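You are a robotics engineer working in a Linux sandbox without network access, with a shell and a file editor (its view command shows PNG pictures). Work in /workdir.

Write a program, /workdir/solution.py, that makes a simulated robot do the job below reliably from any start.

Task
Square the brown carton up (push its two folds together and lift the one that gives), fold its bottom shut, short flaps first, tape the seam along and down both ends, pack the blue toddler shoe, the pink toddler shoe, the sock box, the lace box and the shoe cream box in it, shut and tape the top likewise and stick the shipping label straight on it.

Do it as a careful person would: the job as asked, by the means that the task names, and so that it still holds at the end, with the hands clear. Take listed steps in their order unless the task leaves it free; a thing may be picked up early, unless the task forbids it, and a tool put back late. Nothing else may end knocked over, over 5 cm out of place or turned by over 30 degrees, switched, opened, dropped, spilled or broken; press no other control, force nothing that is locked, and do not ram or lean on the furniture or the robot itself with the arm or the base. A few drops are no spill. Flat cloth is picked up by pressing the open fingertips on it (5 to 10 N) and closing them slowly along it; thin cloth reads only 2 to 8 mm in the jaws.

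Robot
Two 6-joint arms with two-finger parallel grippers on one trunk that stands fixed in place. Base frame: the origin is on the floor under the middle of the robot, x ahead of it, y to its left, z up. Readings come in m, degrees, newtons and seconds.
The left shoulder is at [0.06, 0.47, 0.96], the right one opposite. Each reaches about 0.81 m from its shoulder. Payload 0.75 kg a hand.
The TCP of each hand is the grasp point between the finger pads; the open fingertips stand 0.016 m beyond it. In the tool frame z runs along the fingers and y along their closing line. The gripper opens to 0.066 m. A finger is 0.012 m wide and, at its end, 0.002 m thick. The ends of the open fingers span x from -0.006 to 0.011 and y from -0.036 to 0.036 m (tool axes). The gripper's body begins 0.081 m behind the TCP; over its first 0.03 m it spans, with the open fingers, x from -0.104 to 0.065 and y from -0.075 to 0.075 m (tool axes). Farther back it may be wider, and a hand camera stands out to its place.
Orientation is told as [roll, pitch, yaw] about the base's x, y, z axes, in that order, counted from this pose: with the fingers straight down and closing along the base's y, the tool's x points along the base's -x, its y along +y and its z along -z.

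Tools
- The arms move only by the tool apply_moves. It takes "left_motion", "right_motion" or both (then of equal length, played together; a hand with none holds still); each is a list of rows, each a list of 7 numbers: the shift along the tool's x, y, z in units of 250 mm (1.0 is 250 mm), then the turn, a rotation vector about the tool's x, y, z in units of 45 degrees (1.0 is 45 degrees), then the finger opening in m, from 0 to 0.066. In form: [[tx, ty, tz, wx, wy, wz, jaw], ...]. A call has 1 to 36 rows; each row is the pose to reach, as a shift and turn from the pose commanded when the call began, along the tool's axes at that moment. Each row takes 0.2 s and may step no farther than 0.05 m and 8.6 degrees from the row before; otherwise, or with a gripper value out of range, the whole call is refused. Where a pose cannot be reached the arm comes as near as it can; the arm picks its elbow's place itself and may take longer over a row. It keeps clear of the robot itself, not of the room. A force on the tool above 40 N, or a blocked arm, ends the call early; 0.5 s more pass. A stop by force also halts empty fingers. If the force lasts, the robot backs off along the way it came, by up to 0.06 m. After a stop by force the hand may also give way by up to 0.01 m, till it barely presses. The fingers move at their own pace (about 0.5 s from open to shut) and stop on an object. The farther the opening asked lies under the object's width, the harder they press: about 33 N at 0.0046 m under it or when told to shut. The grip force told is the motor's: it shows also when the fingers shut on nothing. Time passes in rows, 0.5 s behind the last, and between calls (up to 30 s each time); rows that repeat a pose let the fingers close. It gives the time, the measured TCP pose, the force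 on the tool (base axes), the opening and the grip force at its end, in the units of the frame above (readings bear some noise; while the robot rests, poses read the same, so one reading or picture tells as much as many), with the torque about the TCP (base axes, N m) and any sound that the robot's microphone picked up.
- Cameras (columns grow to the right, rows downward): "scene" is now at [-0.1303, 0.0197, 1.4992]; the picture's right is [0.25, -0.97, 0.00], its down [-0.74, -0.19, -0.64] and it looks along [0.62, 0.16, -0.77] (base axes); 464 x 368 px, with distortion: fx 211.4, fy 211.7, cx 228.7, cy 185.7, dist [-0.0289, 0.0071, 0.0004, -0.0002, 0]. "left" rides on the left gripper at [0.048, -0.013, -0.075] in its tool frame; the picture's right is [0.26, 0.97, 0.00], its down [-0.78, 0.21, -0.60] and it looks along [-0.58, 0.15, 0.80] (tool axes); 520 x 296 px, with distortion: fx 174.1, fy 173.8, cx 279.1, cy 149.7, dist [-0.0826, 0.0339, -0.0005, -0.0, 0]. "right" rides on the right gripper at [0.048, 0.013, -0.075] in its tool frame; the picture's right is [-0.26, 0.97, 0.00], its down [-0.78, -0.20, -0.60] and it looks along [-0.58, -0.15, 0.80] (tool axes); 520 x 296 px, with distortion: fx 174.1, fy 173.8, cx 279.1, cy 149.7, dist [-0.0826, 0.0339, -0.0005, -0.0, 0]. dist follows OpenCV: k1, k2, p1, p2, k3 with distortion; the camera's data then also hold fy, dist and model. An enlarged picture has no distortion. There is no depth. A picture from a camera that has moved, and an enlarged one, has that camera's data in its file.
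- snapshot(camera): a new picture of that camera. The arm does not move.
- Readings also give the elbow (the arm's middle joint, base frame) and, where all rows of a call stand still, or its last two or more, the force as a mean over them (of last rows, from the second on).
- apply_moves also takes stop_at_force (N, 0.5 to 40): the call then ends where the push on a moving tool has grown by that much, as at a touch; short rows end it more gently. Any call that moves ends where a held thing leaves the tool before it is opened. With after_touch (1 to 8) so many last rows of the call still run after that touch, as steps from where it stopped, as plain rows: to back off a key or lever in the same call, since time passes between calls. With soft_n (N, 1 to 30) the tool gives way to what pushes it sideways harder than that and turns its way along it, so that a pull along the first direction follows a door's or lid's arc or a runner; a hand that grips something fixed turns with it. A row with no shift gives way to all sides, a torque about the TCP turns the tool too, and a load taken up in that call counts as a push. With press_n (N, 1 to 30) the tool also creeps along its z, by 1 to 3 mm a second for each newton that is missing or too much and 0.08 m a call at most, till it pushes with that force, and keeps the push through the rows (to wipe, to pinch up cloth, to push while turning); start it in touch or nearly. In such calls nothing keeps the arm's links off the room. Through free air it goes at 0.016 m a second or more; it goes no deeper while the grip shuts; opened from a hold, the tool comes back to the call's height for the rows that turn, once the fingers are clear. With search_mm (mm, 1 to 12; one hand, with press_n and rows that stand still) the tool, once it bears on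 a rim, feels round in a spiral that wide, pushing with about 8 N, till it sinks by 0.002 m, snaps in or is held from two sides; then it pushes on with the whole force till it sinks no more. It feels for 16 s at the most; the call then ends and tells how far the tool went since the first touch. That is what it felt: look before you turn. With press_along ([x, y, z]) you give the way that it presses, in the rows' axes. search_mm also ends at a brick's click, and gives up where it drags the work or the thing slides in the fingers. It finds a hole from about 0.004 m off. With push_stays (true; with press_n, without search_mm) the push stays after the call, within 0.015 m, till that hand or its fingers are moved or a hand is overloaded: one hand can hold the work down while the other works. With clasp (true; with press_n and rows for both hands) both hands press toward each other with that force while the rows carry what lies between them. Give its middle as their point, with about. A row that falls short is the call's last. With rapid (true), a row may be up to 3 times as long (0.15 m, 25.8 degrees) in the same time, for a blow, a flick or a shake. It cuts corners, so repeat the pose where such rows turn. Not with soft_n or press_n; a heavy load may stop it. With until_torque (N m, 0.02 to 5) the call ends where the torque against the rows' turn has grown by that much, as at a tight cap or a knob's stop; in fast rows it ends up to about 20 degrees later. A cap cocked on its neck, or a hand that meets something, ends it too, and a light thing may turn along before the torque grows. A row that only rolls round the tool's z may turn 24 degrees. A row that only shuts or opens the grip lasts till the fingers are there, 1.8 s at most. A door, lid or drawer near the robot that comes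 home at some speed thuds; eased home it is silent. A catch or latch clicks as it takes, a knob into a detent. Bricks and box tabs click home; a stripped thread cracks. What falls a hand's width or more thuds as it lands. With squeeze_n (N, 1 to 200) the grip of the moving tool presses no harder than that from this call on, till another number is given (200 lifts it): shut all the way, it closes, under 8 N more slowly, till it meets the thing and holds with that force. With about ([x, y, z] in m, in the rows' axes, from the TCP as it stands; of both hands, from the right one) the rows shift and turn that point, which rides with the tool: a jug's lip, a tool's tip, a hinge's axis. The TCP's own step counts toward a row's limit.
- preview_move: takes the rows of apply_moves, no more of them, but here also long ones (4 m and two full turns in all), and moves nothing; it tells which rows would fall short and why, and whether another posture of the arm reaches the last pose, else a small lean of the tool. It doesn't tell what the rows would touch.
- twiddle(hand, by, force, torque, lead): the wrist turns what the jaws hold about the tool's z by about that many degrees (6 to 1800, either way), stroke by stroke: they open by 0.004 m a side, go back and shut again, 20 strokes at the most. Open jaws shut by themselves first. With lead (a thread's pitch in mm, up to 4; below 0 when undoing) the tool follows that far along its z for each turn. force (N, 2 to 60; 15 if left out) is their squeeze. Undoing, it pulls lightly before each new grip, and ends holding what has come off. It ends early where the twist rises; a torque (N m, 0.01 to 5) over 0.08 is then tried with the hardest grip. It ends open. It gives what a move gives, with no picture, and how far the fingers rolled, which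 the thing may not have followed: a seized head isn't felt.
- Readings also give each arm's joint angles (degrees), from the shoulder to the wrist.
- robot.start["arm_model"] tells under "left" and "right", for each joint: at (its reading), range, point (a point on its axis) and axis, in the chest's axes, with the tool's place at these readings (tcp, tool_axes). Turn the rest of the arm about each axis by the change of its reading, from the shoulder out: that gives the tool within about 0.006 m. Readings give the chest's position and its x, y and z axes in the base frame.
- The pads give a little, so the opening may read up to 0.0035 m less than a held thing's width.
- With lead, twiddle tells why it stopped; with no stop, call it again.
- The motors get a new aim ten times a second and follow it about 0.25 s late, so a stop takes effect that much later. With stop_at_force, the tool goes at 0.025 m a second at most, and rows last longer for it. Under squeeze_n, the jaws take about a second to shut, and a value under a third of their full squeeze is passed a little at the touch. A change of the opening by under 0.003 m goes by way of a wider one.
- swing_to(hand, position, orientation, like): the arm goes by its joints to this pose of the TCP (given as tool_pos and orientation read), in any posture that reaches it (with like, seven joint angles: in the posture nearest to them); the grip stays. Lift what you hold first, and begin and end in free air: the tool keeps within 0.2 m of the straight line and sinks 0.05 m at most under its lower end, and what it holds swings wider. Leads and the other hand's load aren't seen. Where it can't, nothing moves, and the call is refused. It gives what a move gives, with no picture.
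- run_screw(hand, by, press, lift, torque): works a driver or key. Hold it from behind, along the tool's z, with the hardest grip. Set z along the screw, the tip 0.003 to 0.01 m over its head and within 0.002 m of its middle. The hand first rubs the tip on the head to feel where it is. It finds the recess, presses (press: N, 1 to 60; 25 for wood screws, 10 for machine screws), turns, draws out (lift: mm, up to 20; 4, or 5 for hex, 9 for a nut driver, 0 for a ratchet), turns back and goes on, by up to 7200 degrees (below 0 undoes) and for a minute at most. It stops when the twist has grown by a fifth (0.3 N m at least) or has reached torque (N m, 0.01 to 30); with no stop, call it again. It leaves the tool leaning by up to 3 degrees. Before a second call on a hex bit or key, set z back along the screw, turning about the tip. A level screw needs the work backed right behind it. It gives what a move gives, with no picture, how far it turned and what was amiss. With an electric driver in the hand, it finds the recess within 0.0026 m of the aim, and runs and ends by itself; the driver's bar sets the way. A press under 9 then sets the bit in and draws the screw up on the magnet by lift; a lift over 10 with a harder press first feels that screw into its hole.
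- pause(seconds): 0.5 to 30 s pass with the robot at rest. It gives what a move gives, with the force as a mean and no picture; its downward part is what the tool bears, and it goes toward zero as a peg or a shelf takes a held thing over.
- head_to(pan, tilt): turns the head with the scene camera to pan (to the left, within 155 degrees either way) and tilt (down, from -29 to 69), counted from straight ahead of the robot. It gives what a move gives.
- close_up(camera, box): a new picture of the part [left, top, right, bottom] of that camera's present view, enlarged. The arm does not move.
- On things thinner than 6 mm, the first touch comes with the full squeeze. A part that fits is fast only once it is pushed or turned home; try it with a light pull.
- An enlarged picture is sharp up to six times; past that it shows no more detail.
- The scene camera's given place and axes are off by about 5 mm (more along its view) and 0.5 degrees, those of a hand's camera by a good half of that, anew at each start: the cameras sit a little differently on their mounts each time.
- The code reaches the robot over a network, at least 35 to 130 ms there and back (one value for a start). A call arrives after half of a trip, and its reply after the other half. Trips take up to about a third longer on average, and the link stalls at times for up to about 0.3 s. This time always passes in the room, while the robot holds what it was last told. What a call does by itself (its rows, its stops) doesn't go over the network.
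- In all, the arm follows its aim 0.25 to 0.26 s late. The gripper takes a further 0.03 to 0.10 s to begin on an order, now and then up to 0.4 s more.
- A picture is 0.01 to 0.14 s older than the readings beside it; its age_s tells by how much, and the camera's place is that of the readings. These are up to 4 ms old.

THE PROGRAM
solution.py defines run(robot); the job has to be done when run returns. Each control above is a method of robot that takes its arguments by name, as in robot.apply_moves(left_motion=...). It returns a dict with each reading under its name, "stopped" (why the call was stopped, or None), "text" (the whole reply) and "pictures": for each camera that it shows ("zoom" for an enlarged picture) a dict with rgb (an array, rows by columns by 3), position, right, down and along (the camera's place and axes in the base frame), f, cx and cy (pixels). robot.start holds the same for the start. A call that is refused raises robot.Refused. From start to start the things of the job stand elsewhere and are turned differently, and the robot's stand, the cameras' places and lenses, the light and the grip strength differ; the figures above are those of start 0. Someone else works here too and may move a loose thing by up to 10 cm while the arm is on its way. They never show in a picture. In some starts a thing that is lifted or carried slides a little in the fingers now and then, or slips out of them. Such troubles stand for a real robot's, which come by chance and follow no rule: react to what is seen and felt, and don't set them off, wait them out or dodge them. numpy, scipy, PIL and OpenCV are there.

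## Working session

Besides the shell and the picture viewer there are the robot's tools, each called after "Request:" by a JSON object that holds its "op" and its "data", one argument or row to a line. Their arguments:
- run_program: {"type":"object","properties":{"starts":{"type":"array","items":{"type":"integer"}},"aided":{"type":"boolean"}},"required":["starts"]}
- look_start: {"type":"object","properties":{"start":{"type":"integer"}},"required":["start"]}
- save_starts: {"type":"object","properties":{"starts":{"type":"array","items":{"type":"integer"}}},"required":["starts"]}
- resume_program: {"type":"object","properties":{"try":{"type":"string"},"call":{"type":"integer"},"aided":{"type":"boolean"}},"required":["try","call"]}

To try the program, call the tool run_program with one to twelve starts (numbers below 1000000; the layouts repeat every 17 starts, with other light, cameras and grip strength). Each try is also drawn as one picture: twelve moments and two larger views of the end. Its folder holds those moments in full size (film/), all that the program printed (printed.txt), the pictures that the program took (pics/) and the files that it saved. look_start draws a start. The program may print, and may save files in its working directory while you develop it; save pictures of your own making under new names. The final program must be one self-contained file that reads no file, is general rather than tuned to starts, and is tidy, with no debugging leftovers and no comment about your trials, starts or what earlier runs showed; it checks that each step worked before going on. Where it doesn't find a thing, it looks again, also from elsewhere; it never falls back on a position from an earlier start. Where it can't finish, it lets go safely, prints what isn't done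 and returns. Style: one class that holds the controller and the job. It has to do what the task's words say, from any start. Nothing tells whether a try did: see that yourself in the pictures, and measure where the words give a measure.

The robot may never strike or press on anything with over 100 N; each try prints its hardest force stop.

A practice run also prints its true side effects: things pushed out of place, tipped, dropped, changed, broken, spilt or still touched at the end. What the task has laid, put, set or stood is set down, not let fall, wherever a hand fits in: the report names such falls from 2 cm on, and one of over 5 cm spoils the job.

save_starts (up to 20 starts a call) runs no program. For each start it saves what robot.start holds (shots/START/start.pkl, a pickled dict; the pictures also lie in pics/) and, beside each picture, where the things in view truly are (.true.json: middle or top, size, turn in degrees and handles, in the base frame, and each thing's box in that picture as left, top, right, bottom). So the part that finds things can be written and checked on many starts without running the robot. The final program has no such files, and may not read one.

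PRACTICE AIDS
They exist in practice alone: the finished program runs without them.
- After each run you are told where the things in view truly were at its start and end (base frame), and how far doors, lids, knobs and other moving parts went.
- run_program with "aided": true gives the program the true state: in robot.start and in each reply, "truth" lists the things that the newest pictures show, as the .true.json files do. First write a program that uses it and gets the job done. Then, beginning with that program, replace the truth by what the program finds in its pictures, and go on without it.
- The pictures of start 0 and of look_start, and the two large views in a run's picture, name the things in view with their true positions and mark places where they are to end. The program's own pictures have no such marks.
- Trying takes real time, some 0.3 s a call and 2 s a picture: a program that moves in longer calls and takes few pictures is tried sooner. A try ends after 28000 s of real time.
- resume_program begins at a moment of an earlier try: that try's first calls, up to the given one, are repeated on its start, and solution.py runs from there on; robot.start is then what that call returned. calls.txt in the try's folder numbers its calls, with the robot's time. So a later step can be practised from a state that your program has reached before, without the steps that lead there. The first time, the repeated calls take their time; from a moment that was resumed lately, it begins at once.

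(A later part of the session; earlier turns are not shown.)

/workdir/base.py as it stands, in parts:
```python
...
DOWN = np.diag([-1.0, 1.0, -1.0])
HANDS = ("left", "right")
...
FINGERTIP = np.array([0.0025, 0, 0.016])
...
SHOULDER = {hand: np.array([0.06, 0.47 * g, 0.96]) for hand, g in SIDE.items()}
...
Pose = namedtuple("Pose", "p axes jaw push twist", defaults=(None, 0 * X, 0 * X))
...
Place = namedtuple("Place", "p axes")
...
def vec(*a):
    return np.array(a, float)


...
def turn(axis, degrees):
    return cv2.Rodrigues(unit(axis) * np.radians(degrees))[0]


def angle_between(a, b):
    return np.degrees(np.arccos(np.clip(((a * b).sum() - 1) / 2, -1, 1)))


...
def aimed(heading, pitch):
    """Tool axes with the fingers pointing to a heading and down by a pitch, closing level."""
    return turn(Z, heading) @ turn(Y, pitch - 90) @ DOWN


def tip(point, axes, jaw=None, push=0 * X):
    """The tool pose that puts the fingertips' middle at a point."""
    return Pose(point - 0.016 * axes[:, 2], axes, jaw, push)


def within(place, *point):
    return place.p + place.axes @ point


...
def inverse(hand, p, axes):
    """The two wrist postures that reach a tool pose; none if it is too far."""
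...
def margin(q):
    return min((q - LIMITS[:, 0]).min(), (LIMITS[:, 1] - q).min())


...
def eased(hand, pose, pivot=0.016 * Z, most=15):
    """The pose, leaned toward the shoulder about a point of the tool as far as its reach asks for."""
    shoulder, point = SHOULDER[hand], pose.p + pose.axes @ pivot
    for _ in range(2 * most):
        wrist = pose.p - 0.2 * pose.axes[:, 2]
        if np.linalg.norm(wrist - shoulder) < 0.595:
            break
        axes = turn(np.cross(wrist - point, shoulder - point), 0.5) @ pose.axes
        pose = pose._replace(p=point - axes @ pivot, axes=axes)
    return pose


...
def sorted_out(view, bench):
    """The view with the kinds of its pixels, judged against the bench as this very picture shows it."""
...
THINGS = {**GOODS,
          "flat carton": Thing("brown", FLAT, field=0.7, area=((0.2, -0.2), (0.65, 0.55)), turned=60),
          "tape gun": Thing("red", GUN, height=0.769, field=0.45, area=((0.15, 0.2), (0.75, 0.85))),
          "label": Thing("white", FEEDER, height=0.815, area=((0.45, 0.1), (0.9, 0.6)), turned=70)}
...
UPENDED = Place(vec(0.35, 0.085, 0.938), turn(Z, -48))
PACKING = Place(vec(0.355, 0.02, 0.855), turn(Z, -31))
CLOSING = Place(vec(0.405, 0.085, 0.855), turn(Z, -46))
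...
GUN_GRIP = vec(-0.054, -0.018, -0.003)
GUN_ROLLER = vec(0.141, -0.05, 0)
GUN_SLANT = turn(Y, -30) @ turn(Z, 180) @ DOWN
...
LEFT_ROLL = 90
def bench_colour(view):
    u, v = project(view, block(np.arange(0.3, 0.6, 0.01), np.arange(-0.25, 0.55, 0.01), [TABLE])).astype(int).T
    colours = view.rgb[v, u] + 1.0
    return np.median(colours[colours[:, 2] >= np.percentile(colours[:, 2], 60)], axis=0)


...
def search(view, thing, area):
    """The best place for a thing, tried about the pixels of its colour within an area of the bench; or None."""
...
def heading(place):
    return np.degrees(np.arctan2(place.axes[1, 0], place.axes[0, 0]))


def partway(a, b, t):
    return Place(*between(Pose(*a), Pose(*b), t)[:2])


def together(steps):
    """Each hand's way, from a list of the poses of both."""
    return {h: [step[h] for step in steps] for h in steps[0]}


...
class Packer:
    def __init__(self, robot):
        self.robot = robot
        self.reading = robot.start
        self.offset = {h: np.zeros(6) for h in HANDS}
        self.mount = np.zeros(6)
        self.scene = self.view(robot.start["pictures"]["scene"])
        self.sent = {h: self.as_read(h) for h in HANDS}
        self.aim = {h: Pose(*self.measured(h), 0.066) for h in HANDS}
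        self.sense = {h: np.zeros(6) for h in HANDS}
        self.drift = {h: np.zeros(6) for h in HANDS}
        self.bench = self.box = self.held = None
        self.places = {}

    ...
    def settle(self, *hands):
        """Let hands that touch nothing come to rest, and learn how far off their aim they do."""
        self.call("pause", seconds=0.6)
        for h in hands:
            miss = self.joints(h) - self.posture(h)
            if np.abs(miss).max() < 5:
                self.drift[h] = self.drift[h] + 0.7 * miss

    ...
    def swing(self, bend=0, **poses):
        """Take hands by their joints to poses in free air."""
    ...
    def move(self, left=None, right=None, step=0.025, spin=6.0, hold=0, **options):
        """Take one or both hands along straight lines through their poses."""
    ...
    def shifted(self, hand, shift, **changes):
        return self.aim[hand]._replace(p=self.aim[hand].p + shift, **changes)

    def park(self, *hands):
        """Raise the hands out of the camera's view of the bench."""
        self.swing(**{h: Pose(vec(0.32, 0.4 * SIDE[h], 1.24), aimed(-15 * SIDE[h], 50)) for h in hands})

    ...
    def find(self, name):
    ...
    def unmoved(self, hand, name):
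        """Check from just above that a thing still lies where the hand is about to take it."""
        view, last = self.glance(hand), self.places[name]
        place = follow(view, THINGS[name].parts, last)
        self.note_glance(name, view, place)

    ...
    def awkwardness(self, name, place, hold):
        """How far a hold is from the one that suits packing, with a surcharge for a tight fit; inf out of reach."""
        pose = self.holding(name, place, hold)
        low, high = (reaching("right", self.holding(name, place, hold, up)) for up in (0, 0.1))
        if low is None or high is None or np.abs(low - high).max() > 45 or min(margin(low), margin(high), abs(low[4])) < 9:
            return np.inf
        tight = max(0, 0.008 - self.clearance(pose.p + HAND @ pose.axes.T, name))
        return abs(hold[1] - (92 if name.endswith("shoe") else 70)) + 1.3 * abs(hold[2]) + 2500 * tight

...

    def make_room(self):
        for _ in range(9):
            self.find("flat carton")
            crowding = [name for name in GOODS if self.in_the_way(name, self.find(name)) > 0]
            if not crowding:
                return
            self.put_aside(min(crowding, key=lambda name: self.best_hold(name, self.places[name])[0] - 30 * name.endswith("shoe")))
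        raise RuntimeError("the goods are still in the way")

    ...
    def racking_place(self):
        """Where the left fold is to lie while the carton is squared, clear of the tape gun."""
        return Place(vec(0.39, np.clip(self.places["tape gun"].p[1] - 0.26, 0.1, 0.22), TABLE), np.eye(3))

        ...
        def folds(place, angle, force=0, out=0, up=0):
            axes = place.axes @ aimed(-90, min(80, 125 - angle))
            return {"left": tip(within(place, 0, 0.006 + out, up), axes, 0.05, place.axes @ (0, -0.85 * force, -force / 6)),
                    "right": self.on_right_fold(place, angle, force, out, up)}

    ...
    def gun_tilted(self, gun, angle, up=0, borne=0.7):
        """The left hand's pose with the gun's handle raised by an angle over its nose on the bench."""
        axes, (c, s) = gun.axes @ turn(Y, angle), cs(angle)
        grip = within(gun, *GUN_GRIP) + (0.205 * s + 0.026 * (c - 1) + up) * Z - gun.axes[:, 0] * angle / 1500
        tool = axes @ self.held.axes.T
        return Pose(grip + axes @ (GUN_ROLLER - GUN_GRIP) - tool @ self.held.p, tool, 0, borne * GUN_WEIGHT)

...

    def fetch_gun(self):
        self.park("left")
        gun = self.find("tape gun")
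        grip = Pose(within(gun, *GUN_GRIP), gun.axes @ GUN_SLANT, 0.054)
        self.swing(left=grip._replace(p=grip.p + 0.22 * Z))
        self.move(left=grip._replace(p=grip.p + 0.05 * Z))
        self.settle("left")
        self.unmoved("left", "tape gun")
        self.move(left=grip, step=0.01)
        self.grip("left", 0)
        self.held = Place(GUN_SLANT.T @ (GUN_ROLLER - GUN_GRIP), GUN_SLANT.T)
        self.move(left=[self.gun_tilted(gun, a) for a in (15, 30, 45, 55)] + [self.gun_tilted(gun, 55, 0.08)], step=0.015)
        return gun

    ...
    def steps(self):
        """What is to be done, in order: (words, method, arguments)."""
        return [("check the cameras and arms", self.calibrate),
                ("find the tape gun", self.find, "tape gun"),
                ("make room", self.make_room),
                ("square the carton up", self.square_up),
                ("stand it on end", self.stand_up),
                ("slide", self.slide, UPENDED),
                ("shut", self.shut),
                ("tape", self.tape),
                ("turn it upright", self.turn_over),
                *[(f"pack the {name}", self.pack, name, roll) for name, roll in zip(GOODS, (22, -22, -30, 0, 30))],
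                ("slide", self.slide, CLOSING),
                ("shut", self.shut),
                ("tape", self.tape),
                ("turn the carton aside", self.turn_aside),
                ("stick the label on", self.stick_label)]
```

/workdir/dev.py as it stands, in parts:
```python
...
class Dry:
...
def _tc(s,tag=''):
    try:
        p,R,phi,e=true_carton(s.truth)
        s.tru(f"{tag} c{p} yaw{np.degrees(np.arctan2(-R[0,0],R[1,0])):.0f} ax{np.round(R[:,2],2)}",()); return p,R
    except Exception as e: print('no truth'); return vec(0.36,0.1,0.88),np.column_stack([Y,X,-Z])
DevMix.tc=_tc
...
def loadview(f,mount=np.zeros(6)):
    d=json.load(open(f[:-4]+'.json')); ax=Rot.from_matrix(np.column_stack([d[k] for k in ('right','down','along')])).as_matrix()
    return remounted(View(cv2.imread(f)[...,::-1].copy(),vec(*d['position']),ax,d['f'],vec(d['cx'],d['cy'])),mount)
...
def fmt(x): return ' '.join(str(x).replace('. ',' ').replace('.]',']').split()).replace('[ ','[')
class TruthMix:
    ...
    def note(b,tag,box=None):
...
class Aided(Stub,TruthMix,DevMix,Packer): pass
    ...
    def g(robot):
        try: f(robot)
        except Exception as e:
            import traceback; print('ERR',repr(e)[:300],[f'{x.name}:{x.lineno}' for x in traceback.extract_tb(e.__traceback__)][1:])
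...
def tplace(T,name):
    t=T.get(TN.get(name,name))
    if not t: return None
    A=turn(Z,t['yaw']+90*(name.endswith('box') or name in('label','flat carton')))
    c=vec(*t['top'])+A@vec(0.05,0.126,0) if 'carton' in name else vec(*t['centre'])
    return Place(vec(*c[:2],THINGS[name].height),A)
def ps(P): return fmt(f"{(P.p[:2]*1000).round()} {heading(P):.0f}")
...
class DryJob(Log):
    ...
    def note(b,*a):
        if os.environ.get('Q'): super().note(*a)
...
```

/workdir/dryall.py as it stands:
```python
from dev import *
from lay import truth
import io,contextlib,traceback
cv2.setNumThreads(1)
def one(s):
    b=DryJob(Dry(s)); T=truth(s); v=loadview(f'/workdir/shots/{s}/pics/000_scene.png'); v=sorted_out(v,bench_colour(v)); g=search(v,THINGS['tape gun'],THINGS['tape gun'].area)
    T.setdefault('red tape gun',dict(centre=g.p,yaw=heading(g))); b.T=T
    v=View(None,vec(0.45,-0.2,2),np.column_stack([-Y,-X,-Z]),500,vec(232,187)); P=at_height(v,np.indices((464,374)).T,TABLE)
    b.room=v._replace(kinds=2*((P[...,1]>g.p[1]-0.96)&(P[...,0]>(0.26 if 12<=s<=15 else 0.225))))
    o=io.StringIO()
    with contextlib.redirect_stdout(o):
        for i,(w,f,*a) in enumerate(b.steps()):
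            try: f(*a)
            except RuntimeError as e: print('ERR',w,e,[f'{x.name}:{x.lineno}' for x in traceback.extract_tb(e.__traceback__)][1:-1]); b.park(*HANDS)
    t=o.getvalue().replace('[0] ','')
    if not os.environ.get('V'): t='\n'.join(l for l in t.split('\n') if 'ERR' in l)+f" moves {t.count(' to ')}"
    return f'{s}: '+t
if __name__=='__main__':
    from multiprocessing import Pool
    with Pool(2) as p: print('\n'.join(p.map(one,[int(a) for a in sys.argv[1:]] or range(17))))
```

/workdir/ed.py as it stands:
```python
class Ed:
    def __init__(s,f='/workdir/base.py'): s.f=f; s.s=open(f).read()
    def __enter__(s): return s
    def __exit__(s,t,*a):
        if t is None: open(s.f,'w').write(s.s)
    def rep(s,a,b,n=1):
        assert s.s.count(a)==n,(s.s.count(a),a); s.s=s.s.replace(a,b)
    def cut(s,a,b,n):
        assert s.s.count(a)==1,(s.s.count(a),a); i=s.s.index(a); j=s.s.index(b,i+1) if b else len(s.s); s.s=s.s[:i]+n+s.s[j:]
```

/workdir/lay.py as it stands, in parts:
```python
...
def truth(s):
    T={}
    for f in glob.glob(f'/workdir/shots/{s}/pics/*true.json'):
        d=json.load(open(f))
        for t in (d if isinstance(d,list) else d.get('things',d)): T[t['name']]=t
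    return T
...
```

```bash
cd /workdir && export OMP_NUM_THREADS=1 && python3 - <<'E'
from ed import Ed
with Ed('dryall.py') as e:
    e.rep("except RuntimeError as e:","except Exception as e:")
    e.rep("b.park(*HANDS)\n    t=","b.park(*HANDS); b.box=b.box or UPENDED\n    t=")
E
time V=1 python3 dryall.py 0 14
```

```text
0:  to [533 -205] -169
[2] pick pink shoe [462 -56] 153 8 (0, 100, 0)
 to [494 -105] 179
[16] pick sock box [281 -82] -6 0 (180, 70, 0)
 to [289 -230] 85
[30] pick shoe cream box [337 -174] 14 0 (0, 70, 0)
 to [381 -237] 1
[44] pick lace box [292 24] -15 2 (180, 70, 0)
 to [437 -183] 30
[58] pick blue shoe [463 81] 6 48 (0, 70, 20)
ERR square the carton up the right arm cannot follow its way [0.447 0.084 0.787] [ 48.7    68.173  33.268  26.52   57.016 -59.787] ['square_up:854', 'break_open:836', 'move:501']
ERR stand it on end the left arm cannot follow its way [0.222 0.414 0.879] [104.237   4.492 174.63  -66.44   68.349 179.131] ['stand_up:888', 'move:501']
ERR tape the left arm cannot follow its way [0.445 0.634 0.842] [ -22.682   19.171  108.604   -1.225   44.781 -172.561] ['tape:1057', 'fetch_gun:1043', 'move:501']
ERR turn it upright the right arm cannot follow its way [ 0.283 -0.04   0.987] [ 66.684   9.88  134.253  13.011 -50.534 172.947] ['turn_over:934', 'move:501']
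[120] pick blue shoe [437 -183] 30 15 (0, 90, -10)
ERR pack the blue shoe the right arm cannot follow its way [0.339 0.006 1.082] None ['pack:802', 'move:501']
[131] pick pink shoe [533 -205] -169 2 (0, 90, 0)
 to [580 -204] -99
[148] pick sock box [494 -105] 179 49 (180, 70, 0)
[162] pick sock box [580 -204] -99 0 (180, 70, 0)
 to [583 -216] 67
[179] pick lace box [381 -237] 1 45 (0, 70, 0)
[193] pick lace box [583 -216] 67 0 (0, 70, 0)
ERR pack the lace box the right arm cannot follow its way [0.376 0.106 1.086] None ['pack:802', 'move:501']
[204] pick shoe cream box [289 -230] 85 0 (0, 70, 0)
ERR pack the shoe cream box the right arm cannot follow its way [0.401 0.078 1.084] None ['pack:802', 'move:501']
ERR tape the left arm cannot follow its way [0.445 0.634 0.842] [ -22.682   19.171  108.604   -1.225   44.781 -172.561] ['tape:1057', 'fetch_gun:1043', 'move:501']

14:  to [577 -487] 82
[2] pick sock box [459 -301] 158 0 (0, 70, 0)
ERR turn it upright the right arm cannot follow its way [ 0.283 -0.04   0.987] [ 66.684   9.88  134.253  13.011 -50.534 172.947] ['turn_over:934', 'move:501']
[108] pick blue shoe [444 -457] 1 2 (0, 90, 0)
ERR pack the blue shoe the right arm cannot follow its way [0.339 0.006 1.082] None ['pack:802', 'move:501']
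[119] pick pink shoe [594 -331] -108 2 (0, 90, 0)
[136] pick sock box [577 -487] 82 0 (0, 70, 0)
[153] pick lace box [327 -352] 9 10 (0, 80, 0)
ERR pack the lace box the right arm cannot follow its way [0.376 0.106 1.086] None ['pack:802', 'move:501']
 to [599 -487] 96
[164] pick shoe cream box [485 -392] 1 44 (0, 70, -10)
[178] pick shoe cream box [599 -487] 96 0 (0, 70, 0)
ERR pack the shoe cream box the right arm cannot follow its way [0.401 0.078 1.084] None ['pack:802', 'move:501']

real	0m9.358s
user	0m15.856s
sys	0m0.126s
```

```bash
cd /workdir && export OMP_NUM_THREADS=1 && cat exp55.py | head -60; cat > k1.py <<'E'
from dev import *
def clasp(place, roll, pitch,LR, force=0, out=0, up=0,lh=-72):
    right = place.axes @ aimed(90, pitch) @ turn(Z, roll)
    left = place.axes @ aimed(lh, pitch) @ turn(Z, LR - roll)
    return {"right": Pose(within(place, 0, -0.13 - out, up) - right @ FINGERTIP, right, 0.066, force * place.axes[:, 1]),
            "left": Pose(within(place, 0, 0.131 + out, up) - left @ FINGERTIP, left, 0, -force * place.axes[:, 1])}
start=Place(UPENDED.p-0.068*Z,UPENDED.axes); goal=Place(PACKING.p - 0.047 * Z, PACKING.axes)
for n,P,r,p in (('start',start,180,36),('up',Place(start.p+0.05*Z,start.axes),180,30),*[(f'aloft{y}',Place(vec(0.365,0.08,1),turn(Z,y)),r,0) for y in (-48,-40,-31) for r in (180,0)],('goal',goal,0,34)):
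    c=clasp(P,r,p,90)
    print(n,r,{h:[fmt(q.round()) for q in inverse(h,*c[h][:2])] for h in HANDS})
E
python3 k1.py
```

```text
import sys
sys.path.insert(0,'/workdir')
from dev import *
AT=54,139
def clasp(c,A,roll,gap=0,F=0,pitch=30):
    n=A[:,1]; y=turn(n,roll)@-A[:,0]; z=A@aimed(90,pitch)[:,2]; z=z-y*(y@z)
    R=frame(z,y); L=A@aimed(-70,30)
    return dict(right=Pose(c-(0.1285+gap+0.007*abs(R[:,0]@n))*n-R@FINGERTIP,R,0.066,F*n),left=Pose(c+(0.132+gap)*n-L@FINGERTIP,L,0,-F*n))
def run(robot):
    b=Dev(robot); b.restore(*AT)
    c,A=b.see('',0); top=c+0.0573*Z; gun,see=b.gunkit(c,A)
    b.move(left=[gun(0.18,-0.04,22),gun(0.2,0.03,10,x=-0.08)]); b.held=see('off',p=0)
    G=turn(Z,10); GRIP=vec(-0.054,-0.018,-0.003); H=vec(0.474,0.409,0.769)+G@GRIP; W=3.5*Z
    def up(a,dz=0,w=0.7):
        R=G@turn(Y,a); T=R@b.held[1].T
        return Pose(H+Z*(0.205*cs(a)[1]+0.026*(cs(a)[0]-1)+dz)+R@(vec(0.141,-0.05,0)-GRIP)-T@b.held[0],T,0,W*w)
    b.move(left=up(55,0.08,1)); b.move(left=[up(a,0.004) for a in (55,45,30,15)]+[up(0,0,0)],step=0.015); b.tg('down'); b.grip('left',0.054)
    b.move(left=b.shifted('left',0.25*Z),right=b.shifted('right',0.1*Z,push=0*Z)); b.snap(); b.tru('',['red tape gun'])
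    S=int(os.environ.get('S',1))
    o=clasp(c+0.1*Z,A,180*S,0.04)
    b.swing('left',o['left']); b.swing('right',o['right'],flip=True)
    b.move(**clasp(c,A,180*S,0.02)); b.see('pre'); b.snap('left')
    b.move(**clasp(c,A,180*S),step=0.005); b.move(**clasp(c,A,180*S,0,9)); b.see('clasp',0)
    e=vec(0.375,0.12,0.797); u=vec(*e[:2],0.98)
    b.move(**clasp(u,A,180*S,0,9,0),step=0.015); b.see('up',0)
    for r in (135,90,45,0):
        b.move(**both([clasp(u,A,(r+k)*S,0,9,0) for k in (30,15,0)])); b.see(r,r%90==0); print(b.joints('right').round())
    b.move(**clasp(e,A,0,0,9),step=0.015); b.see('down')
    b.move(**both([clasp(e,A,0),clasp(e+0.01*Z,A,0,0.02),clasp(e+0.2*Z,A,0,0.05)]),step=0.015); b.see('off')
if __name__=='__main__': run(dry(*AT))
start 180 {'left': ['[17 41 80 53 82 -32]', '[17 41 80 -127 -82 148]'], 'right': ['[80 20 119 -101 30 -53]', '[80 20 119 79 -30 127]']}
up 180 {'left': ['[16 38 78 57 88 -29]', '[16 38 78 -123 -88 151]'], 'right': ['[81 14 120 -102 34 -54]', '[81 14 120 78 -34 126]']}
aloft-48 180 {'left': ['[13 45 70 82 105 -27]', '[13 45 70 -98 -105 153]'], 'right': ['[81 15 127 -134 62 -26]', '[81 15 127 46 -62 154]']}
aloft-48 0 {'left': ['[13 44 72 82 105 153]', '[13 44 72 -98 -105 -27]'], 'right': ['[81 14 126 -133 61 153]', '[81 14 126 47 -61 -27]']}
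aloft-40 180 {'left': ['[11 37 86 84 99 -33]', '[11 37 86 -96 -99 147]'], 'right': ['[74 12 132 -151 58 -16]', '[74 12 132 29 -58 164]']}
aloft-40 0 {'left': ['[11 36 87 84 99 146]', '[11 36 87 -96 -99 -34]'], 'right': ['[74 11 132 -151 57 163]', '[74 11 132 29 -57 -17]']}
aloft-31 180 {'left': ['[9 29 101 87 93 -40]', '[9 29 101 -93 -93 140]'], 'right': ['[63 10 135 -175 55 -3]', '[63 10 135 5 -55 177]']}
aloft-31 0 {'left': ['[9 29 102 87 93 139]', '[9 29 102 -93 -93 -41]'], 'right': ['[63 9 135 -175 54 177]', '[63 9 135 5 -54 -3]']}
goal 0 {'left': ['[22 39 100 72 59 139]', '[22 39 100 -108 -59 -41]'], 'right': ['[59 22 139 180 37 -180]', '[59 22 139 -0 -37 0]']}
```

```bash
cd /workdir && export OMP_NUM_THREADS=1 && python3 - <<'E'
from ed import Ed
with Ed() as e:
    e.rep("aloft = Place(vec(0.365, 0.08, 1.0), PACKING.axes)","aloft = Place(vec(0.365, 0.08, 1.0), CLOSING.axes)")
    e.rep("turn(Z, LEFT_ROLL - roll)","turn(Z, 90 - roll)")
    e.rep("LEFT_ROLL = 90\n","")
    e.rep("""        self.move(**together([folds(fold, 32, 16), folds(fold, 42, 9)]), step=0.006)
        self.note("open")
        self.move(**together([folds(partway(fold, goal, t), 42, 7) for t in (0.33, 0.67, 1)]), step=0.012)
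""","""        self.move(**together([folds(partway(fold, goal, 0.1), 32, 16), folds(partway(fold, goal, 0.2), 42, 9)]), step=0.006)
        self.note("open")
        self.move(**together([folds(partway(fold, goal, t), 42, 7) for t in (0.4, 0.7, 1)]), step=0.012)
""")
E
python3 dryall.py | cut -c1-230; cat > k2.py <<'E'
from dev import *
from lay import truth
for s in range(17):
    v=loadview(f'/workdir/shots/{s}/pics/000_scene.png'); v=sorted_out(v,bench_colour(v)); T=truth(s); g=tplace(T,'tape gun') or search(v,THINGS['tape gun'],THINGS['tape gun'].area)
    b=DryJob(Dry(s)); b.held = Place(GUN_SLANT.T @ (GUN_ROLLER - GUN_GRIP), GUN_SLANT.T)
    print(s,ps(g),'red tape gun' in T,'fold',ps(tplace(T,'flat carton')),'label',ps(tplace(T,'label')),[fmt((inverse('left',*b.gun_tilted(g,a)[:2])+[np.zeros(1)])[0].round()) for a in (0,55)])
E
python3 k2.py
```

```text
0: ERR square the carton up the right arm cannot follow its way [0.447 0.084 0.787] [ 48.7    68.173  33.268  26.52   57.016 -59.787] ['square_up:853', 'break_open:835', 'move:500']
ERR stand it on end the left arm cannot follow its way [0.222 0.414 0.879] [104.237   4.492 174.63  -66.44   68.349 179.131] ['stand_up:887', 'move:500']
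ERR tape the left arm cannot follow its way [0.445 0.634 0.842] [ -22.682   19.171  108.604   -1.225   44.781 -172.561] ['tape:1056', 'fetch_gun:1042', 'move:500']
ERR turn it upright the left arm cannot follow its way [0.465 0.186 1.001] [  12.143   42.063   75.992   82.391  103.953 -173.987] ['turn_over:933', 'move:500']
ERR pack the blue shoe the right arm cannot follow its way [0.339 0.006 1.082] None ['pack:801', 'move:500']
ERR pack the lace box the right arm cannot follow its way [0.376 0.106 1.086] None ['pack:801', 'move:500']
ERR pack the shoe cream box the right arm cannot follow its way [0.401 0.078 1.084] None ['pack:801', 'move:500']
ERR tape the left arm cannot follow its way [0.445 0.634 0.842] [ -22.682   19.171  108.604   -1.225   44.781 -172.561] ['tape:1056', 'fetch_gun:1042', 'move:500'] moves 7
1: ERR turn it upright the left arm cannot follow its way [0.465 0.186 1.001] [  12.143   42.063   75.992   82.391  103.953 -173.987] ['turn_over:933', 'move:500']
ERR pack the blue shoe the right arm cannot follow its way [0.339 0.006 1.082] None ['pack:801', 'move:500']
ERR pack the lace box the right arm cannot follow its way [0.376 0.106 1.086] None ['pack:801', 'move:500']
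ERR pack the shoe cream box the right arm cannot follow its way [0.401 0.078 1.084] None ['pack:801', 'move:500'] moves 4
2: ERR turn it upright the left arm cannot follow its way [0.465 0.186 1.001] [  12.143   42.063   75.992   82.391  103.953 -173.987] ['turn_over:933', 'move:500']
ERR pack the blue shoe the right arm cannot follow its way [0.339 0.006 1.082] None ['pack:801', 'move:500']
ERR pack the lace box the right arm cannot follow its way [0.376 0.106 1.086] None ['pack:801', 'move:500']
ERR pack the shoe cream box the right arm cannot follow its way [0.401 0.078 1.084] None ['pack:801', 'move:500'] moves 2
3: ERR tape the left arm cannot follow its way [0.408 0.418 0.853] [   8.834    9.587  120.437   -0.617   46.254 -172.754] ['tape:1056', 'fetch_gun:1042', 'move:500']
ERR turn it upright the left arm cannot follow its way [0.465 0.186 1.001] [  12.143   42.063   75.992   82.391  103.953 -173.987] ['turn_over:933', 'move:500']
ERR pack the blue shoe the right arm cannot follow its way [0.339 0.006 1.082] None ['pack:801', 'move:500']
ERR pack the lace box the right arm cannot follow its way [0.376 0.106 1.086] None ['pack:801', 'move:500']
ERR pack the shoe cream box the right arm cannot follow its way [0.401 0.078 1.084] None ['pack:801', 'move:500']
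ERR tape the left arm cannot follow its way [0.408 0.418 0.853] [   8.834    9.587  120.437   -0.617   46.254 -172.754] ['tape:1056', 'fetch_gun:1042', 'move:500'] moves 2
4: ERR tape the left arm cannot follow its way [0.362 0.513 1.022] [ -9.319   9.056  90.488   1.928 109.533 175.153] ['tape:1057', 'roll:1053', 'move:500']
ERR turn it upright the left arm cannot follow its way [0.465 0.186 1.001] [  12.143   42.063   75.992   82.391  103.953 -173.987] ['turn_over:933', 'move:500']
ERR pack the blue shoe the right arm cannot follow its way [0.339 0.006 1.082] None ['pack:801', 'move:500']
ERR pack the lace box the right arm cannot follow its way [0.376 0.106 1.086] None ['pack:801', 'move:500']
ERR pack the shoe cream box the right arm cannot follow its way [0.401 0.078 1.084] None ['pack:801', 'move:500']
ERR tape the left arm cannot follow its way [0.367 0.515 1.012] [ -9.311  10.279  90.747   1.662 107.856 174.668] ['tape:1057', 'roll:1053', 'move:500'] moves 2
5: ERR turn it upright the left arm cannot follow its way [0.465 0.186 1.001] [  12.143   42.063   75.992   82.391  103.953 -173.987] ['turn_over:933', 'move:500']
ERR pack the blue shoe the right arm cannot follow its way [0.339 0.006 1.082] None ['pack:801', 'move:500']
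ERR pack the lace box the right arm cannot follow its way [0.376 0.106 1.086] None ['pack:801', 'move:500']
ERR pack the shoe cream box the right arm cannot follow its way [0.401 0.078 1.084] None ['pack:801', 'move:500'] moves 3
6: ERR turn it upright the left arm cannot follow its way [0.465 0.186 1.001] [  12.143   42.063   75.992   82.391  103.953 -173.987] ['turn_over:933', 'move:500']
ERR pack the blue shoe the right arm cannot follow its way [0.339 0.006 1.082] None ['pack:801', 'move:500']
ERR pack the lace box the right arm cannot follow its way [0.376 0.106 1.086] None ['pack:801', 'move:500']
ERR pack the shoe cream box the right arm cannot follow its way [0.401 0.078 1.084] None ['pack:801', 'move:500'] moves 2
7: ERR tape a place is out of the arm's reach ['tape:1056', 'fetch_gun:1035', 'swing:479']
ERR turn it upright the left arm cannot follow its way [0.465 0.186 1.001] [  12.143   42.063   75.992   82.391  103.953 -173.987] ['turn_over:933', 'move:500']
ERR pack the blue shoe the right arm cannot follow its way [0.339 0.006 1.082] None ['pack:801', 'move:500']
ERR pack the lace box the right arm cannot follow its way [0.376 0.106 1.086] None ['pack:801', 'move:500']
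ERR pack the shoe cream box the right arm cannot follow its way [0.401 0.078 1.084] None ['pack:801', 'move:500']
ERR tape a place is out of the arm's reach ['tape:1056', 'fetch_gun:1035', 'swing:479'] moves 2
8: ERR tape the left arm cannot follow its way [0.304 0.512 0.865] [  -9.738   -6.883  138.697    0.      48.186 -172.742] ['tape:1056', 'fetch_gun:1042', 'move:500']
ERR turn it upright the left arm cannot follow its way [0.465 0.186 1.001] [  12.143   42.063   75.992   82.391  103.953 -173.987] ['turn_over:933', 'move:500']
ERR pack the blue shoe the right arm cannot follow its way [0.339 0.006 1.082] None ['pack:801', 'move:500']
ERR pack the lace box the right arm cannot follow its way [0.376 0.106 1.086] None ['pack:801', 'move:500']
ERR pack the shoe cream box the right arm cannot follow its way [0.401 0.078 1.084] None ['pack:801', 'move:500']
ERR tape the left arm cannot follow its way [0.304 0.512 0.865] [  -9.738   -6.883  138.697    0.      48.186 -172.742] ['tape:1056', 'fetch_gun:1042', 'move:500'] moves 2
9: ERR turn it upright the left arm cannot follow its way [0.465 0.186 1.001] [  12.143   42.063   75.992   82.391  103.953 -173.987] ['turn_over:933', 'move:500']
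ERR pack the blue shoe the right arm cannot follow its way [0.339 0.006 1.082] None ['pack:801', 'move:500']
ERR pack the lace box the right arm cannot follow its way [0.376 0.106 1.086] None ['pack:801', 'move:500']
ERR pack the shoe cream box the right arm cannot follow its way [0.401 0.078 1.084] None ['pack:801', 'move:500'] moves 1
10: ERR tape the left arm cannot follow its way [0.296 0.466 0.903] [  -0.947   -4.219  128.061    2.332   71.013 -172.499] ['tape:1056', 'fetch_gun:1042', 'move:500']
ERR turn it upright the left arm cannot follow its way [0.465 0.186 1.001] [  12.144   42.066   75.98    82.393  103.954 -172.978] ['turn_over:933', 'move:500']
ERR pack the blue shoe the right arm cannot follow its way [0.339 0.006 1.082] None ['pack:801', 'move:500']
ERR pack the lace box the right arm cannot follow its way [0.376 0.106 1.086] None ['pack:801', 'move:500']
ERR pack the shoe cream box the right arm cannot follow its way [0.401 0.078 1.084] None ['pack:801', 'move:500']
ERR tape the left arm cannot follow its way [0.296 0.466 0.903] [  -0.947   -4.219  128.061    2.332   71.013 -172.499] ['tape:1056', 'fetch_gun:1042', 'move:500'] moves 1
11: ERR tape the left arm cannot follow its way [0.359 0.526 0.923] [ -13.139   11.858  105.348    3.736   87.537 -172.118] ['tape:1056', 'fetch_gun:1042', 'move:500']
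ERR turn it upright the left arm cannot follow its way [0.465 0.186 1.001] [  12.143   42.063   75.992   82.391  103.953 -173.987] ['turn_over:933', 'move:500']
ERR pack the blue shoe the right arm cannot follow its way [0.339 0.006 1.082] None ['pack:801', 'move:500']
ERR pack the lace box the right arm cannot follow its way [0.376 0.106 1.086] None ['pack:801', 'move:500']
ERR pack the shoe cream box the right arm cannot follow its way [0.401 0.078 1.084] None ['pack:801', 'move:500']
ERR tape the left arm cannot follow its way [0.359 0.526 0.923] [ -13.139   11.858  105.348    3.736   87.537 -172.118] ['tape:1056', 'fetch_gun:1042', 'move:500'] moves 2
12: ERR tape the left arm cannot follow its way [0.417 0.518 1.016] [ -8.519  19.059  76.79    1.588 111.877 177.242] ['tape:1057', 'roll:1053', 'move:500']
ERR turn it upright the left arm cannot follow its way [0.465 0.186 1.001] [  12.143   42.063   75.992   82.391  103.953 -173.987] ['turn_over:933', 'move:500']
ERR pack the blue shoe the right arm cannot follow its way [0.339 0.006 1.082] None ['pack:801', 'move:500']
ERR pack the lace box the right arm cannot follow its way [0.376 0.106 1.086] None ['pack:801', 'move:500']
ERR pack the shoe cream box the right arm cannot follow its way [0.401 0.078 1.084] None ['pack:801', 'move:500']
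ERR tape the left arm cannot follow its way [0.421 0.519 1.009] [ -8.517  19.921  76.809   1.397 110.86  176.905] ['tape:1057', 'roll:1053', 'move:500'] moves 2
13: ERR tape a place is out of the arm's reach ['tape:1056', 'fetch_gun:1035', 'swing:479']
ERR turn it upright the left arm cannot follow its way [0.465 0.186 1.001] [  12.143   42.063   75.992   82.391  103.953 -173.987] ['turn_over:933', 'move:500']
ERR pack the blue shoe the right arm cannot follow its way [0.339 0.006 1.082] None ['pack:801', 'move:500']
ERR pack the lace box the right arm cannot follow its way [0.376 0.106 1.086] None ['pack:801', 'move:500']
ERR pack the shoe cream box the right arm cannot follow its way [0.401 0.078 1.084] None ['pack:801', 'move:500']
ERR tape a place is out of the arm's reach ['tape:1056', 'fetch_gun:1035', 'swing:479']
ERR stick the label on a place is out of the arm's reach ['stick_label:1101', 'swing:479'] moves 3
14: ERR turn it upright the left arm cannot follow its way [0.465 0.186 1.001] [  12.143   42.063   75.992   82.391  103.953 -173.987] ['turn_over:933', 'move:500']
ERR pack the blue shoe the right arm cannot follow its way [0.339 0.006 1.082] None ['pack:801', 'move:500']
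ERR pack the lace box the right arm cannot follow its way [0.376 0.106 1.086] None ['pack:801', 'move:500']
ERR pack the shoe cream box the right arm cannot follow its way [0.401 0.078 1.084] None ['pack:801', 'move:500'] moves 2
15: ERR turn it upright the left arm cannot follow its way [0.465 0.186 1.001] [  12.143   42.063   75.992   82.391  103.953 -173.987] ['turn_over:933', 'move:500']
ERR pack the blue shoe the right arm cannot follow its way [0.339 0.006 1.082] None ['pack:801', 'move:500']
ERR pack the sock box the right arm cannot follow its way [ 0.382 -0.362  0.834] [  18.313    2.542  143.818 -174.605   -3.658  174.02 ] ['pack:794', 'pick:248', 'pick:729', 'move:500']
ERR pack the lace box the right arm cannot follow its way [0.376 0.106 1.086] None ['pack:801', 'move:500']
ERR pack the shoe cream box the right arm cannot follow its way [0.401 0.078 1.084] None ['pack:801', 'move:500'] moves 3
16: ERR tape a place is out of the arm's reach ['tape:1056', 'fetch_gun:1035', 'swing:479']
ERR turn it upright the left arm cannot follow its way [0.465 0.186 1.001] [  12.143   42.063   75.992   82.391  103.953 -173.987] ['turn_over:933', 'move:500']
ERR pack the blue shoe the right arm cannot follow its way [0.339 0.006 1.082] None ['pack:801', 'move:500']
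ERR pack the lace box the right arm cannot follow its way [0.376 0.106 1.086] None ['pack:801', 'move:500']
ERR pack the shoe cream box the right arm cannot follow its way [0.401 0.078 1.084] None ['pack:801', 'move:500']
ERR tape a place is out of the arm's reach ['tape:1056', 'fetch_gun:1035', 'swing:479'] moves 2
0 [496 684] 29 False fold [378 528] 9 label [694 450] 29 ['[-22 27 124 -100 4 -73]', '[-24 28 79 2 97 -175]']
1 [371 445] 14 False fold [397 317] 2 label [605 219] 0 ['[26 15 156 -126 23 -16]', '[8 -1 122 9 82 -161]']
2 [484 546] 22 False fold [345 350] 5 label [671 300] 37 ['[-0 22 134 -115 12 -46]', '[-8 19 95 6 91 -167]']
3 [480 433] -2 True fold [334 341] 5 label [700 300] -14 ['[11 21 138 -154 10 -19]', '[8 17 98 2 90 -175]']
4 [443 545] -12 False fold [419 384] -23 label [583 336] -12 ['[-21 19 144 117 18 33]', '[-9 10 108 -9 86 162]']
5 [471 424] 2 False fold [373 265] -10 label [608 234] 1 ['[15 20 139 -136 12 -29]', '[9 16 100 4 89 -170]']
6 [426 538] 19 False fold [319 390] 9 label [694 284] 37 ['[-0 17 147 -145 16 -18]', '[-8 9 110 5 86 -170]']
7 [463 507] 5 False fold [333 369] 11 label [653 347] -31 ['[-1 19 142 -171 12 -6]', '[-3 14 103 1 89 -178]']
8 [369 551] 17 False fold [492 392] -10 label [697 328] -11 ['[-6 14 159 -166 23 -3]', '[-11 -0 122 2 84 -175]']
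9 [547 425] 4 False fold [348 300] 0 label [654 247] 20 ['[12 27 122 -82 8 -84]', '[8 29 78 5 98 -169]']
10 [376 498] 9 False fold [404 387] -3 label [585 335] 0 ['[5 14 159 -161 23 -5]', '[-2 -1 122 3 83 -173]']
11 [436 577] 22 True fold [329 440] 8 label [735 325] 6 ['[-8 19 144 -149 14 -18]', '[-13 12 105 4 88 -172]']
12 [506 550] -5 False fold [537 344] -6 label [759 303] 32 ['[-15 23 132 111 10 52]', '[-8 21 91 -6 92 168]']
13 [596 409] -11 False fold [338 235] 23 label [722 225] -35 ['[7 32 112 16 6 162]', '[8 39 60 -1 105 178]']
14 [494 411] 9 False fold [455 256] 0 label [685 235] 0 ['[20 24 131 -96 14 -58]', '[10 21 92 8 91 -162]']
15 [556 523] 15 False fold [563 364] -15 label [742 297] 20 ['[1 28 120 -73 8 -93]', '[-4 31 74 5 99 -169]']
16 [408 553] 8 False fold [492 375] -27 label [709 279] 9 ['[-13 16 152 171 18 4]', '[-11 6 114 -1 85 177]']
```

```bash
cd /workdir && export OMP_NUM_THREADS=1 && python3 - <<'E'
from ed import Ed
with Ed() as e:
    e.rep("turn(Z, 90 - roll)","turn(Z, 270 - roll)")
    e.rep("if np.linalg.norm(wrist - shoulder) < 0.595:","if np.linalg.norm(wrist - shoulder) < 0.595 and inverse(hand, pose.p, pose.axes)[0][1] < 64:")
    e.rep("for up in (0, 0.1))","for up in (0, 0.14))")
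    e.rep("np.abs(low - high).max() > 45","np.abs(low - high).max() > 60")
    e.rep('''    def fetch_gun(self):
        self.park("left")
        gun = self.find("tape gun")
        grip = Pose(within(gun, *GUN_GRIP), gun.axes @ GUN_SLANT, 0.054)
        self.swing(left=grip._replace(p=grip.p + 0.22 * Z))
        self.move(left=grip._replace(p=grip.p + 0.05 * Z))
        self.settle("left")
        self.unmoved("left", "tape gun")
        self.move(left=grip, step=0.01)
        self.grip("left", 0)
''','''    def grip_gun(self, gun, slant):
        grip = Pose(within(gun, *GUN_GRIP), gun.axes @ slant, 0.054)
        self.swing(left=grip._replace(p=grip.p + 0.22 * Z))
        self.move(left=grip._replace(p=grip.p + 0.05 * Z))
        self.settle("left")
        self.unmoved("left", "tape gun")
        self.move(left=grip, step=0.01)
        self.grip("left", 0)

    def slide_gun(self, goal):
        """Draw the gun over the bench to a place, unless it lies there."""
        for _ in range(3):
            self.park("left")
            gun = self.find("tape gun")
            if np.linalg.norm(gun.p - goal.p) < 0.025 and angle_between(gun.axes, goal.axes) < 7:
                return gun
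            self.grip_gun(gun, DOWN)
            places = [partway(gun, goal, t) for t in (0.33, 0.67, 1)]
            self.move([Pose(within(place, *GUN_GRIP), place.axes @ DOWN) for place in places], step=0.012, spin=4)
            self.places["tape gun"] = goal
            self.grip("left", 0.054)
            self.move(self.shifted("left", 0.15 * Z))
        raise RuntimeError("the tape gun does not follow the hand")

    def fetch_gun(self):
        """Take the gun backhanded; for that its nose has to point well to the left of the arm."""
        x, y, _ = self.gun_home.p - SHOULDER["left"]
        gun = self.slide_gun(Place(self.gun_home.p, turn(Z, np.degrees(np.arctan2(y, x)) + 22)))
        self.grip_gun(gun, GUN_SLANT)
''')
    e.rep("self.bench = self.box = self.held = None","self.bench = self.box = self.held = self.gun_home = None")
    e.rep('''                ("find the tape gun", self.find, "tape gun"),\n''','')
    e.rep('''    def make_room(self):
''','''    def make_room(self):
        self.gun_home = self.find("tape gun")
''')
    e.rep('''self.places["tape gun"].p[1] - 0.26''','''self.gun_home.p[1] - 0.26''')
    e.rep('''                ("turn the carton aside"''','''                ("put the tape gun back", lambda: self.slide_gun(self.gun_home)),
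                ("turn the carton aside"''')
with Ed('dryall.py') as e:
    e.rep("T.setdefault('red tape gun',dict(centre=g.p,yaw=heading(g)))","g.p[0]=np.clip(g.p[0],0.44,0.5); T.setdefault('red tape gun',dict(centre=g.p,yaw=heading(g)))")
E
python3 dryall.py | cut -c1-230; Q=1 V=1 python3 dryall.py 14 | sed -n '/^  rolled/,$p' | tail -150 | grep -v "^  q" | cut -c1-100 | tail -24
```

```text
0:  moves 5
1:  moves 4
2:  moves 2
3:  moves 2
4:  moves 2
5:  moves 3
6:  moves 2
7:  moves 2
8:  moves 2
9:  moves 1
10:  moves 1
11:  moves 2
12:  moves 2
13: ERR stick the label on a place is out of the arm's reach ['stick_label:1121', 'swing:479'] moves 2
14:  moves 1
15: ERR pack the sock box the right arm cannot follow its way [ 0.382 -0.362  0.834] [  18.313    2.542  143.818 -174.605   -3.658  174.02 ] ['pack:795', 'pick:248', 'pick:729', 'move:500'] moves 2
16:  moves 2
[164] pick lace box [327 -352] 9 10 (0, 60, 0)
  in [ 15 -34  94   0  80   0] [59 56 55  0 43  0]
[181] pick shoe cream box [485 -392] 1 0 (0, 70, 0)
  in [ 15 -34  94   0  80   0] [ 63  59  54 -40  50  21]
  shorts [ 17  42  82  45  92 -98] [ 65  30  98 -43  20 -30]
  rolled [ 20  46  70  47  95 -26] [ 65  30  98 -43  20 -30]
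  half [ 20  46  70  47  95 -26] [ 46  48  53  48  53 -71]
  shut [ 20  46  70  47  95 -26] [ 44  54  57  51  47 -78]
  half [  32    8  122   83   22 -101] [ 44  54  57  51  47 -78]
  shut [  32   19  124  107   22 -128] [ 44  54  57  51  47 -78]
  roll [  9  -4 108  63  41 -68] [ 47  48  68  55  42 -82]
  roll [ 90  29  78 -71  55  64] [ 47  48  68  55  42 -82]
  roll [ 86  29  85 -77  52  71] [ 47  48  68  55  42 -82]
  roll [ 91  36  72 -75  63  55] [ 47  48  68  55  42 -82]
  roll [ 65   3 103 -52  22  61] [ 47  48  68  55  42 -82]
  roll [  3  26  87  82  61 -54] [ 40  47  71  57  46 -88]
  roll [  0  52  70  90  75 -47] [ 40  47  71  57  46 -88]
  roll [ 17  14 103  82  38 -75] [ 40  47  71  57  46 -88]
  roll [  8  -4 108  64  41 -69] [ 40  47  71  57  46 -88]
```

```bash
cd /workdir && export OMP_NUM_THREADS=1 && python3 - <<'E'
from ed import Ed
with Ed() as e:
    e.rep("np.abs(low - high).max() > 60 or min(margin(low), margin(high), abs(low[4])) < 9","np.abs(low - high).max() > 60 or min(margin(low), margin(high), low[4]) < 9")
E
cat > k3.py <<'E'
from dev import *
from lay import truth
def pinch(place, x, z, pitch, jaw=0): return tip(within(place, x, 0, z), place.axes @ aimed(0, pitch) @ turn(Z, -90), jaw)
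for s in (0,1,2,3,4,7,8,13,14):
    L=tplace(truth(s),'label')
    print(s,ps(L),[fmt(inverse('left',*pinch(L,x,z,30)[:2])[1][3:].round()) for x,z in ((-0.08,0.12),(-0.08,0),(-0.044,0),(-0.14,0.15))])
box=Place(vec(0.445,0.012,0.855),turn(Z,-84)); spot = Place(within(box, -0.0435, 0, 0), box.axes @ turn(Z, 90))
print([fmt(inverse('left',*pinch(spot,*a)[:2])[1].round()) for a in ((-0.045, 0.09, 10),(-0.042, 0.015, 35))])
E
python3 k3.py
```

```text
0 [694 450] 29 ['[99 -42 18]', '[80 -42 44]', '[81 -39 39]', '[103 -48 18]']
1 [605 219] 0 ['[89 -35 26]', '[64 -40 57]', '[65 -37 52]', '[95 -41 23]']
2 [671 300] 37 ['[115 -68 13]', '[109 -63 27]', '[108 -61 24]', '[117 -75 13]']
3 [700 300] -14 ['[10 -7 80]', '[3 -25 88]', '[3 -20 87]', '[13 -7 78]']
4 [583 336] -12 ['[14 -16 78]', '[6 -42 88]', '[6 -37 87]', '[28 -11 65]']
7 [653 347] -31 ['[-81 -29 151]', '[-52 -37 118]', '[-53 -33 122]', '[-89 -33 156]']
8 [697 328] -11 ['[16 -8 75]', '[5 -26 87]', '[6 -21 86]', '[21 -7 70]']
13 [722 225] -35 ['[-94 -20 172]', '[-56 -25 131]', '[-64 -21 141]', '[-93 -23 169]']
14 [685 235] 0 ['[92 -28 16]', '[63 -32 49]', '[68 -29 42]', '[95 -33 16]']
['[74 36 93 92 -76 37]', '[70 36 90 114 -60 25]']
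```

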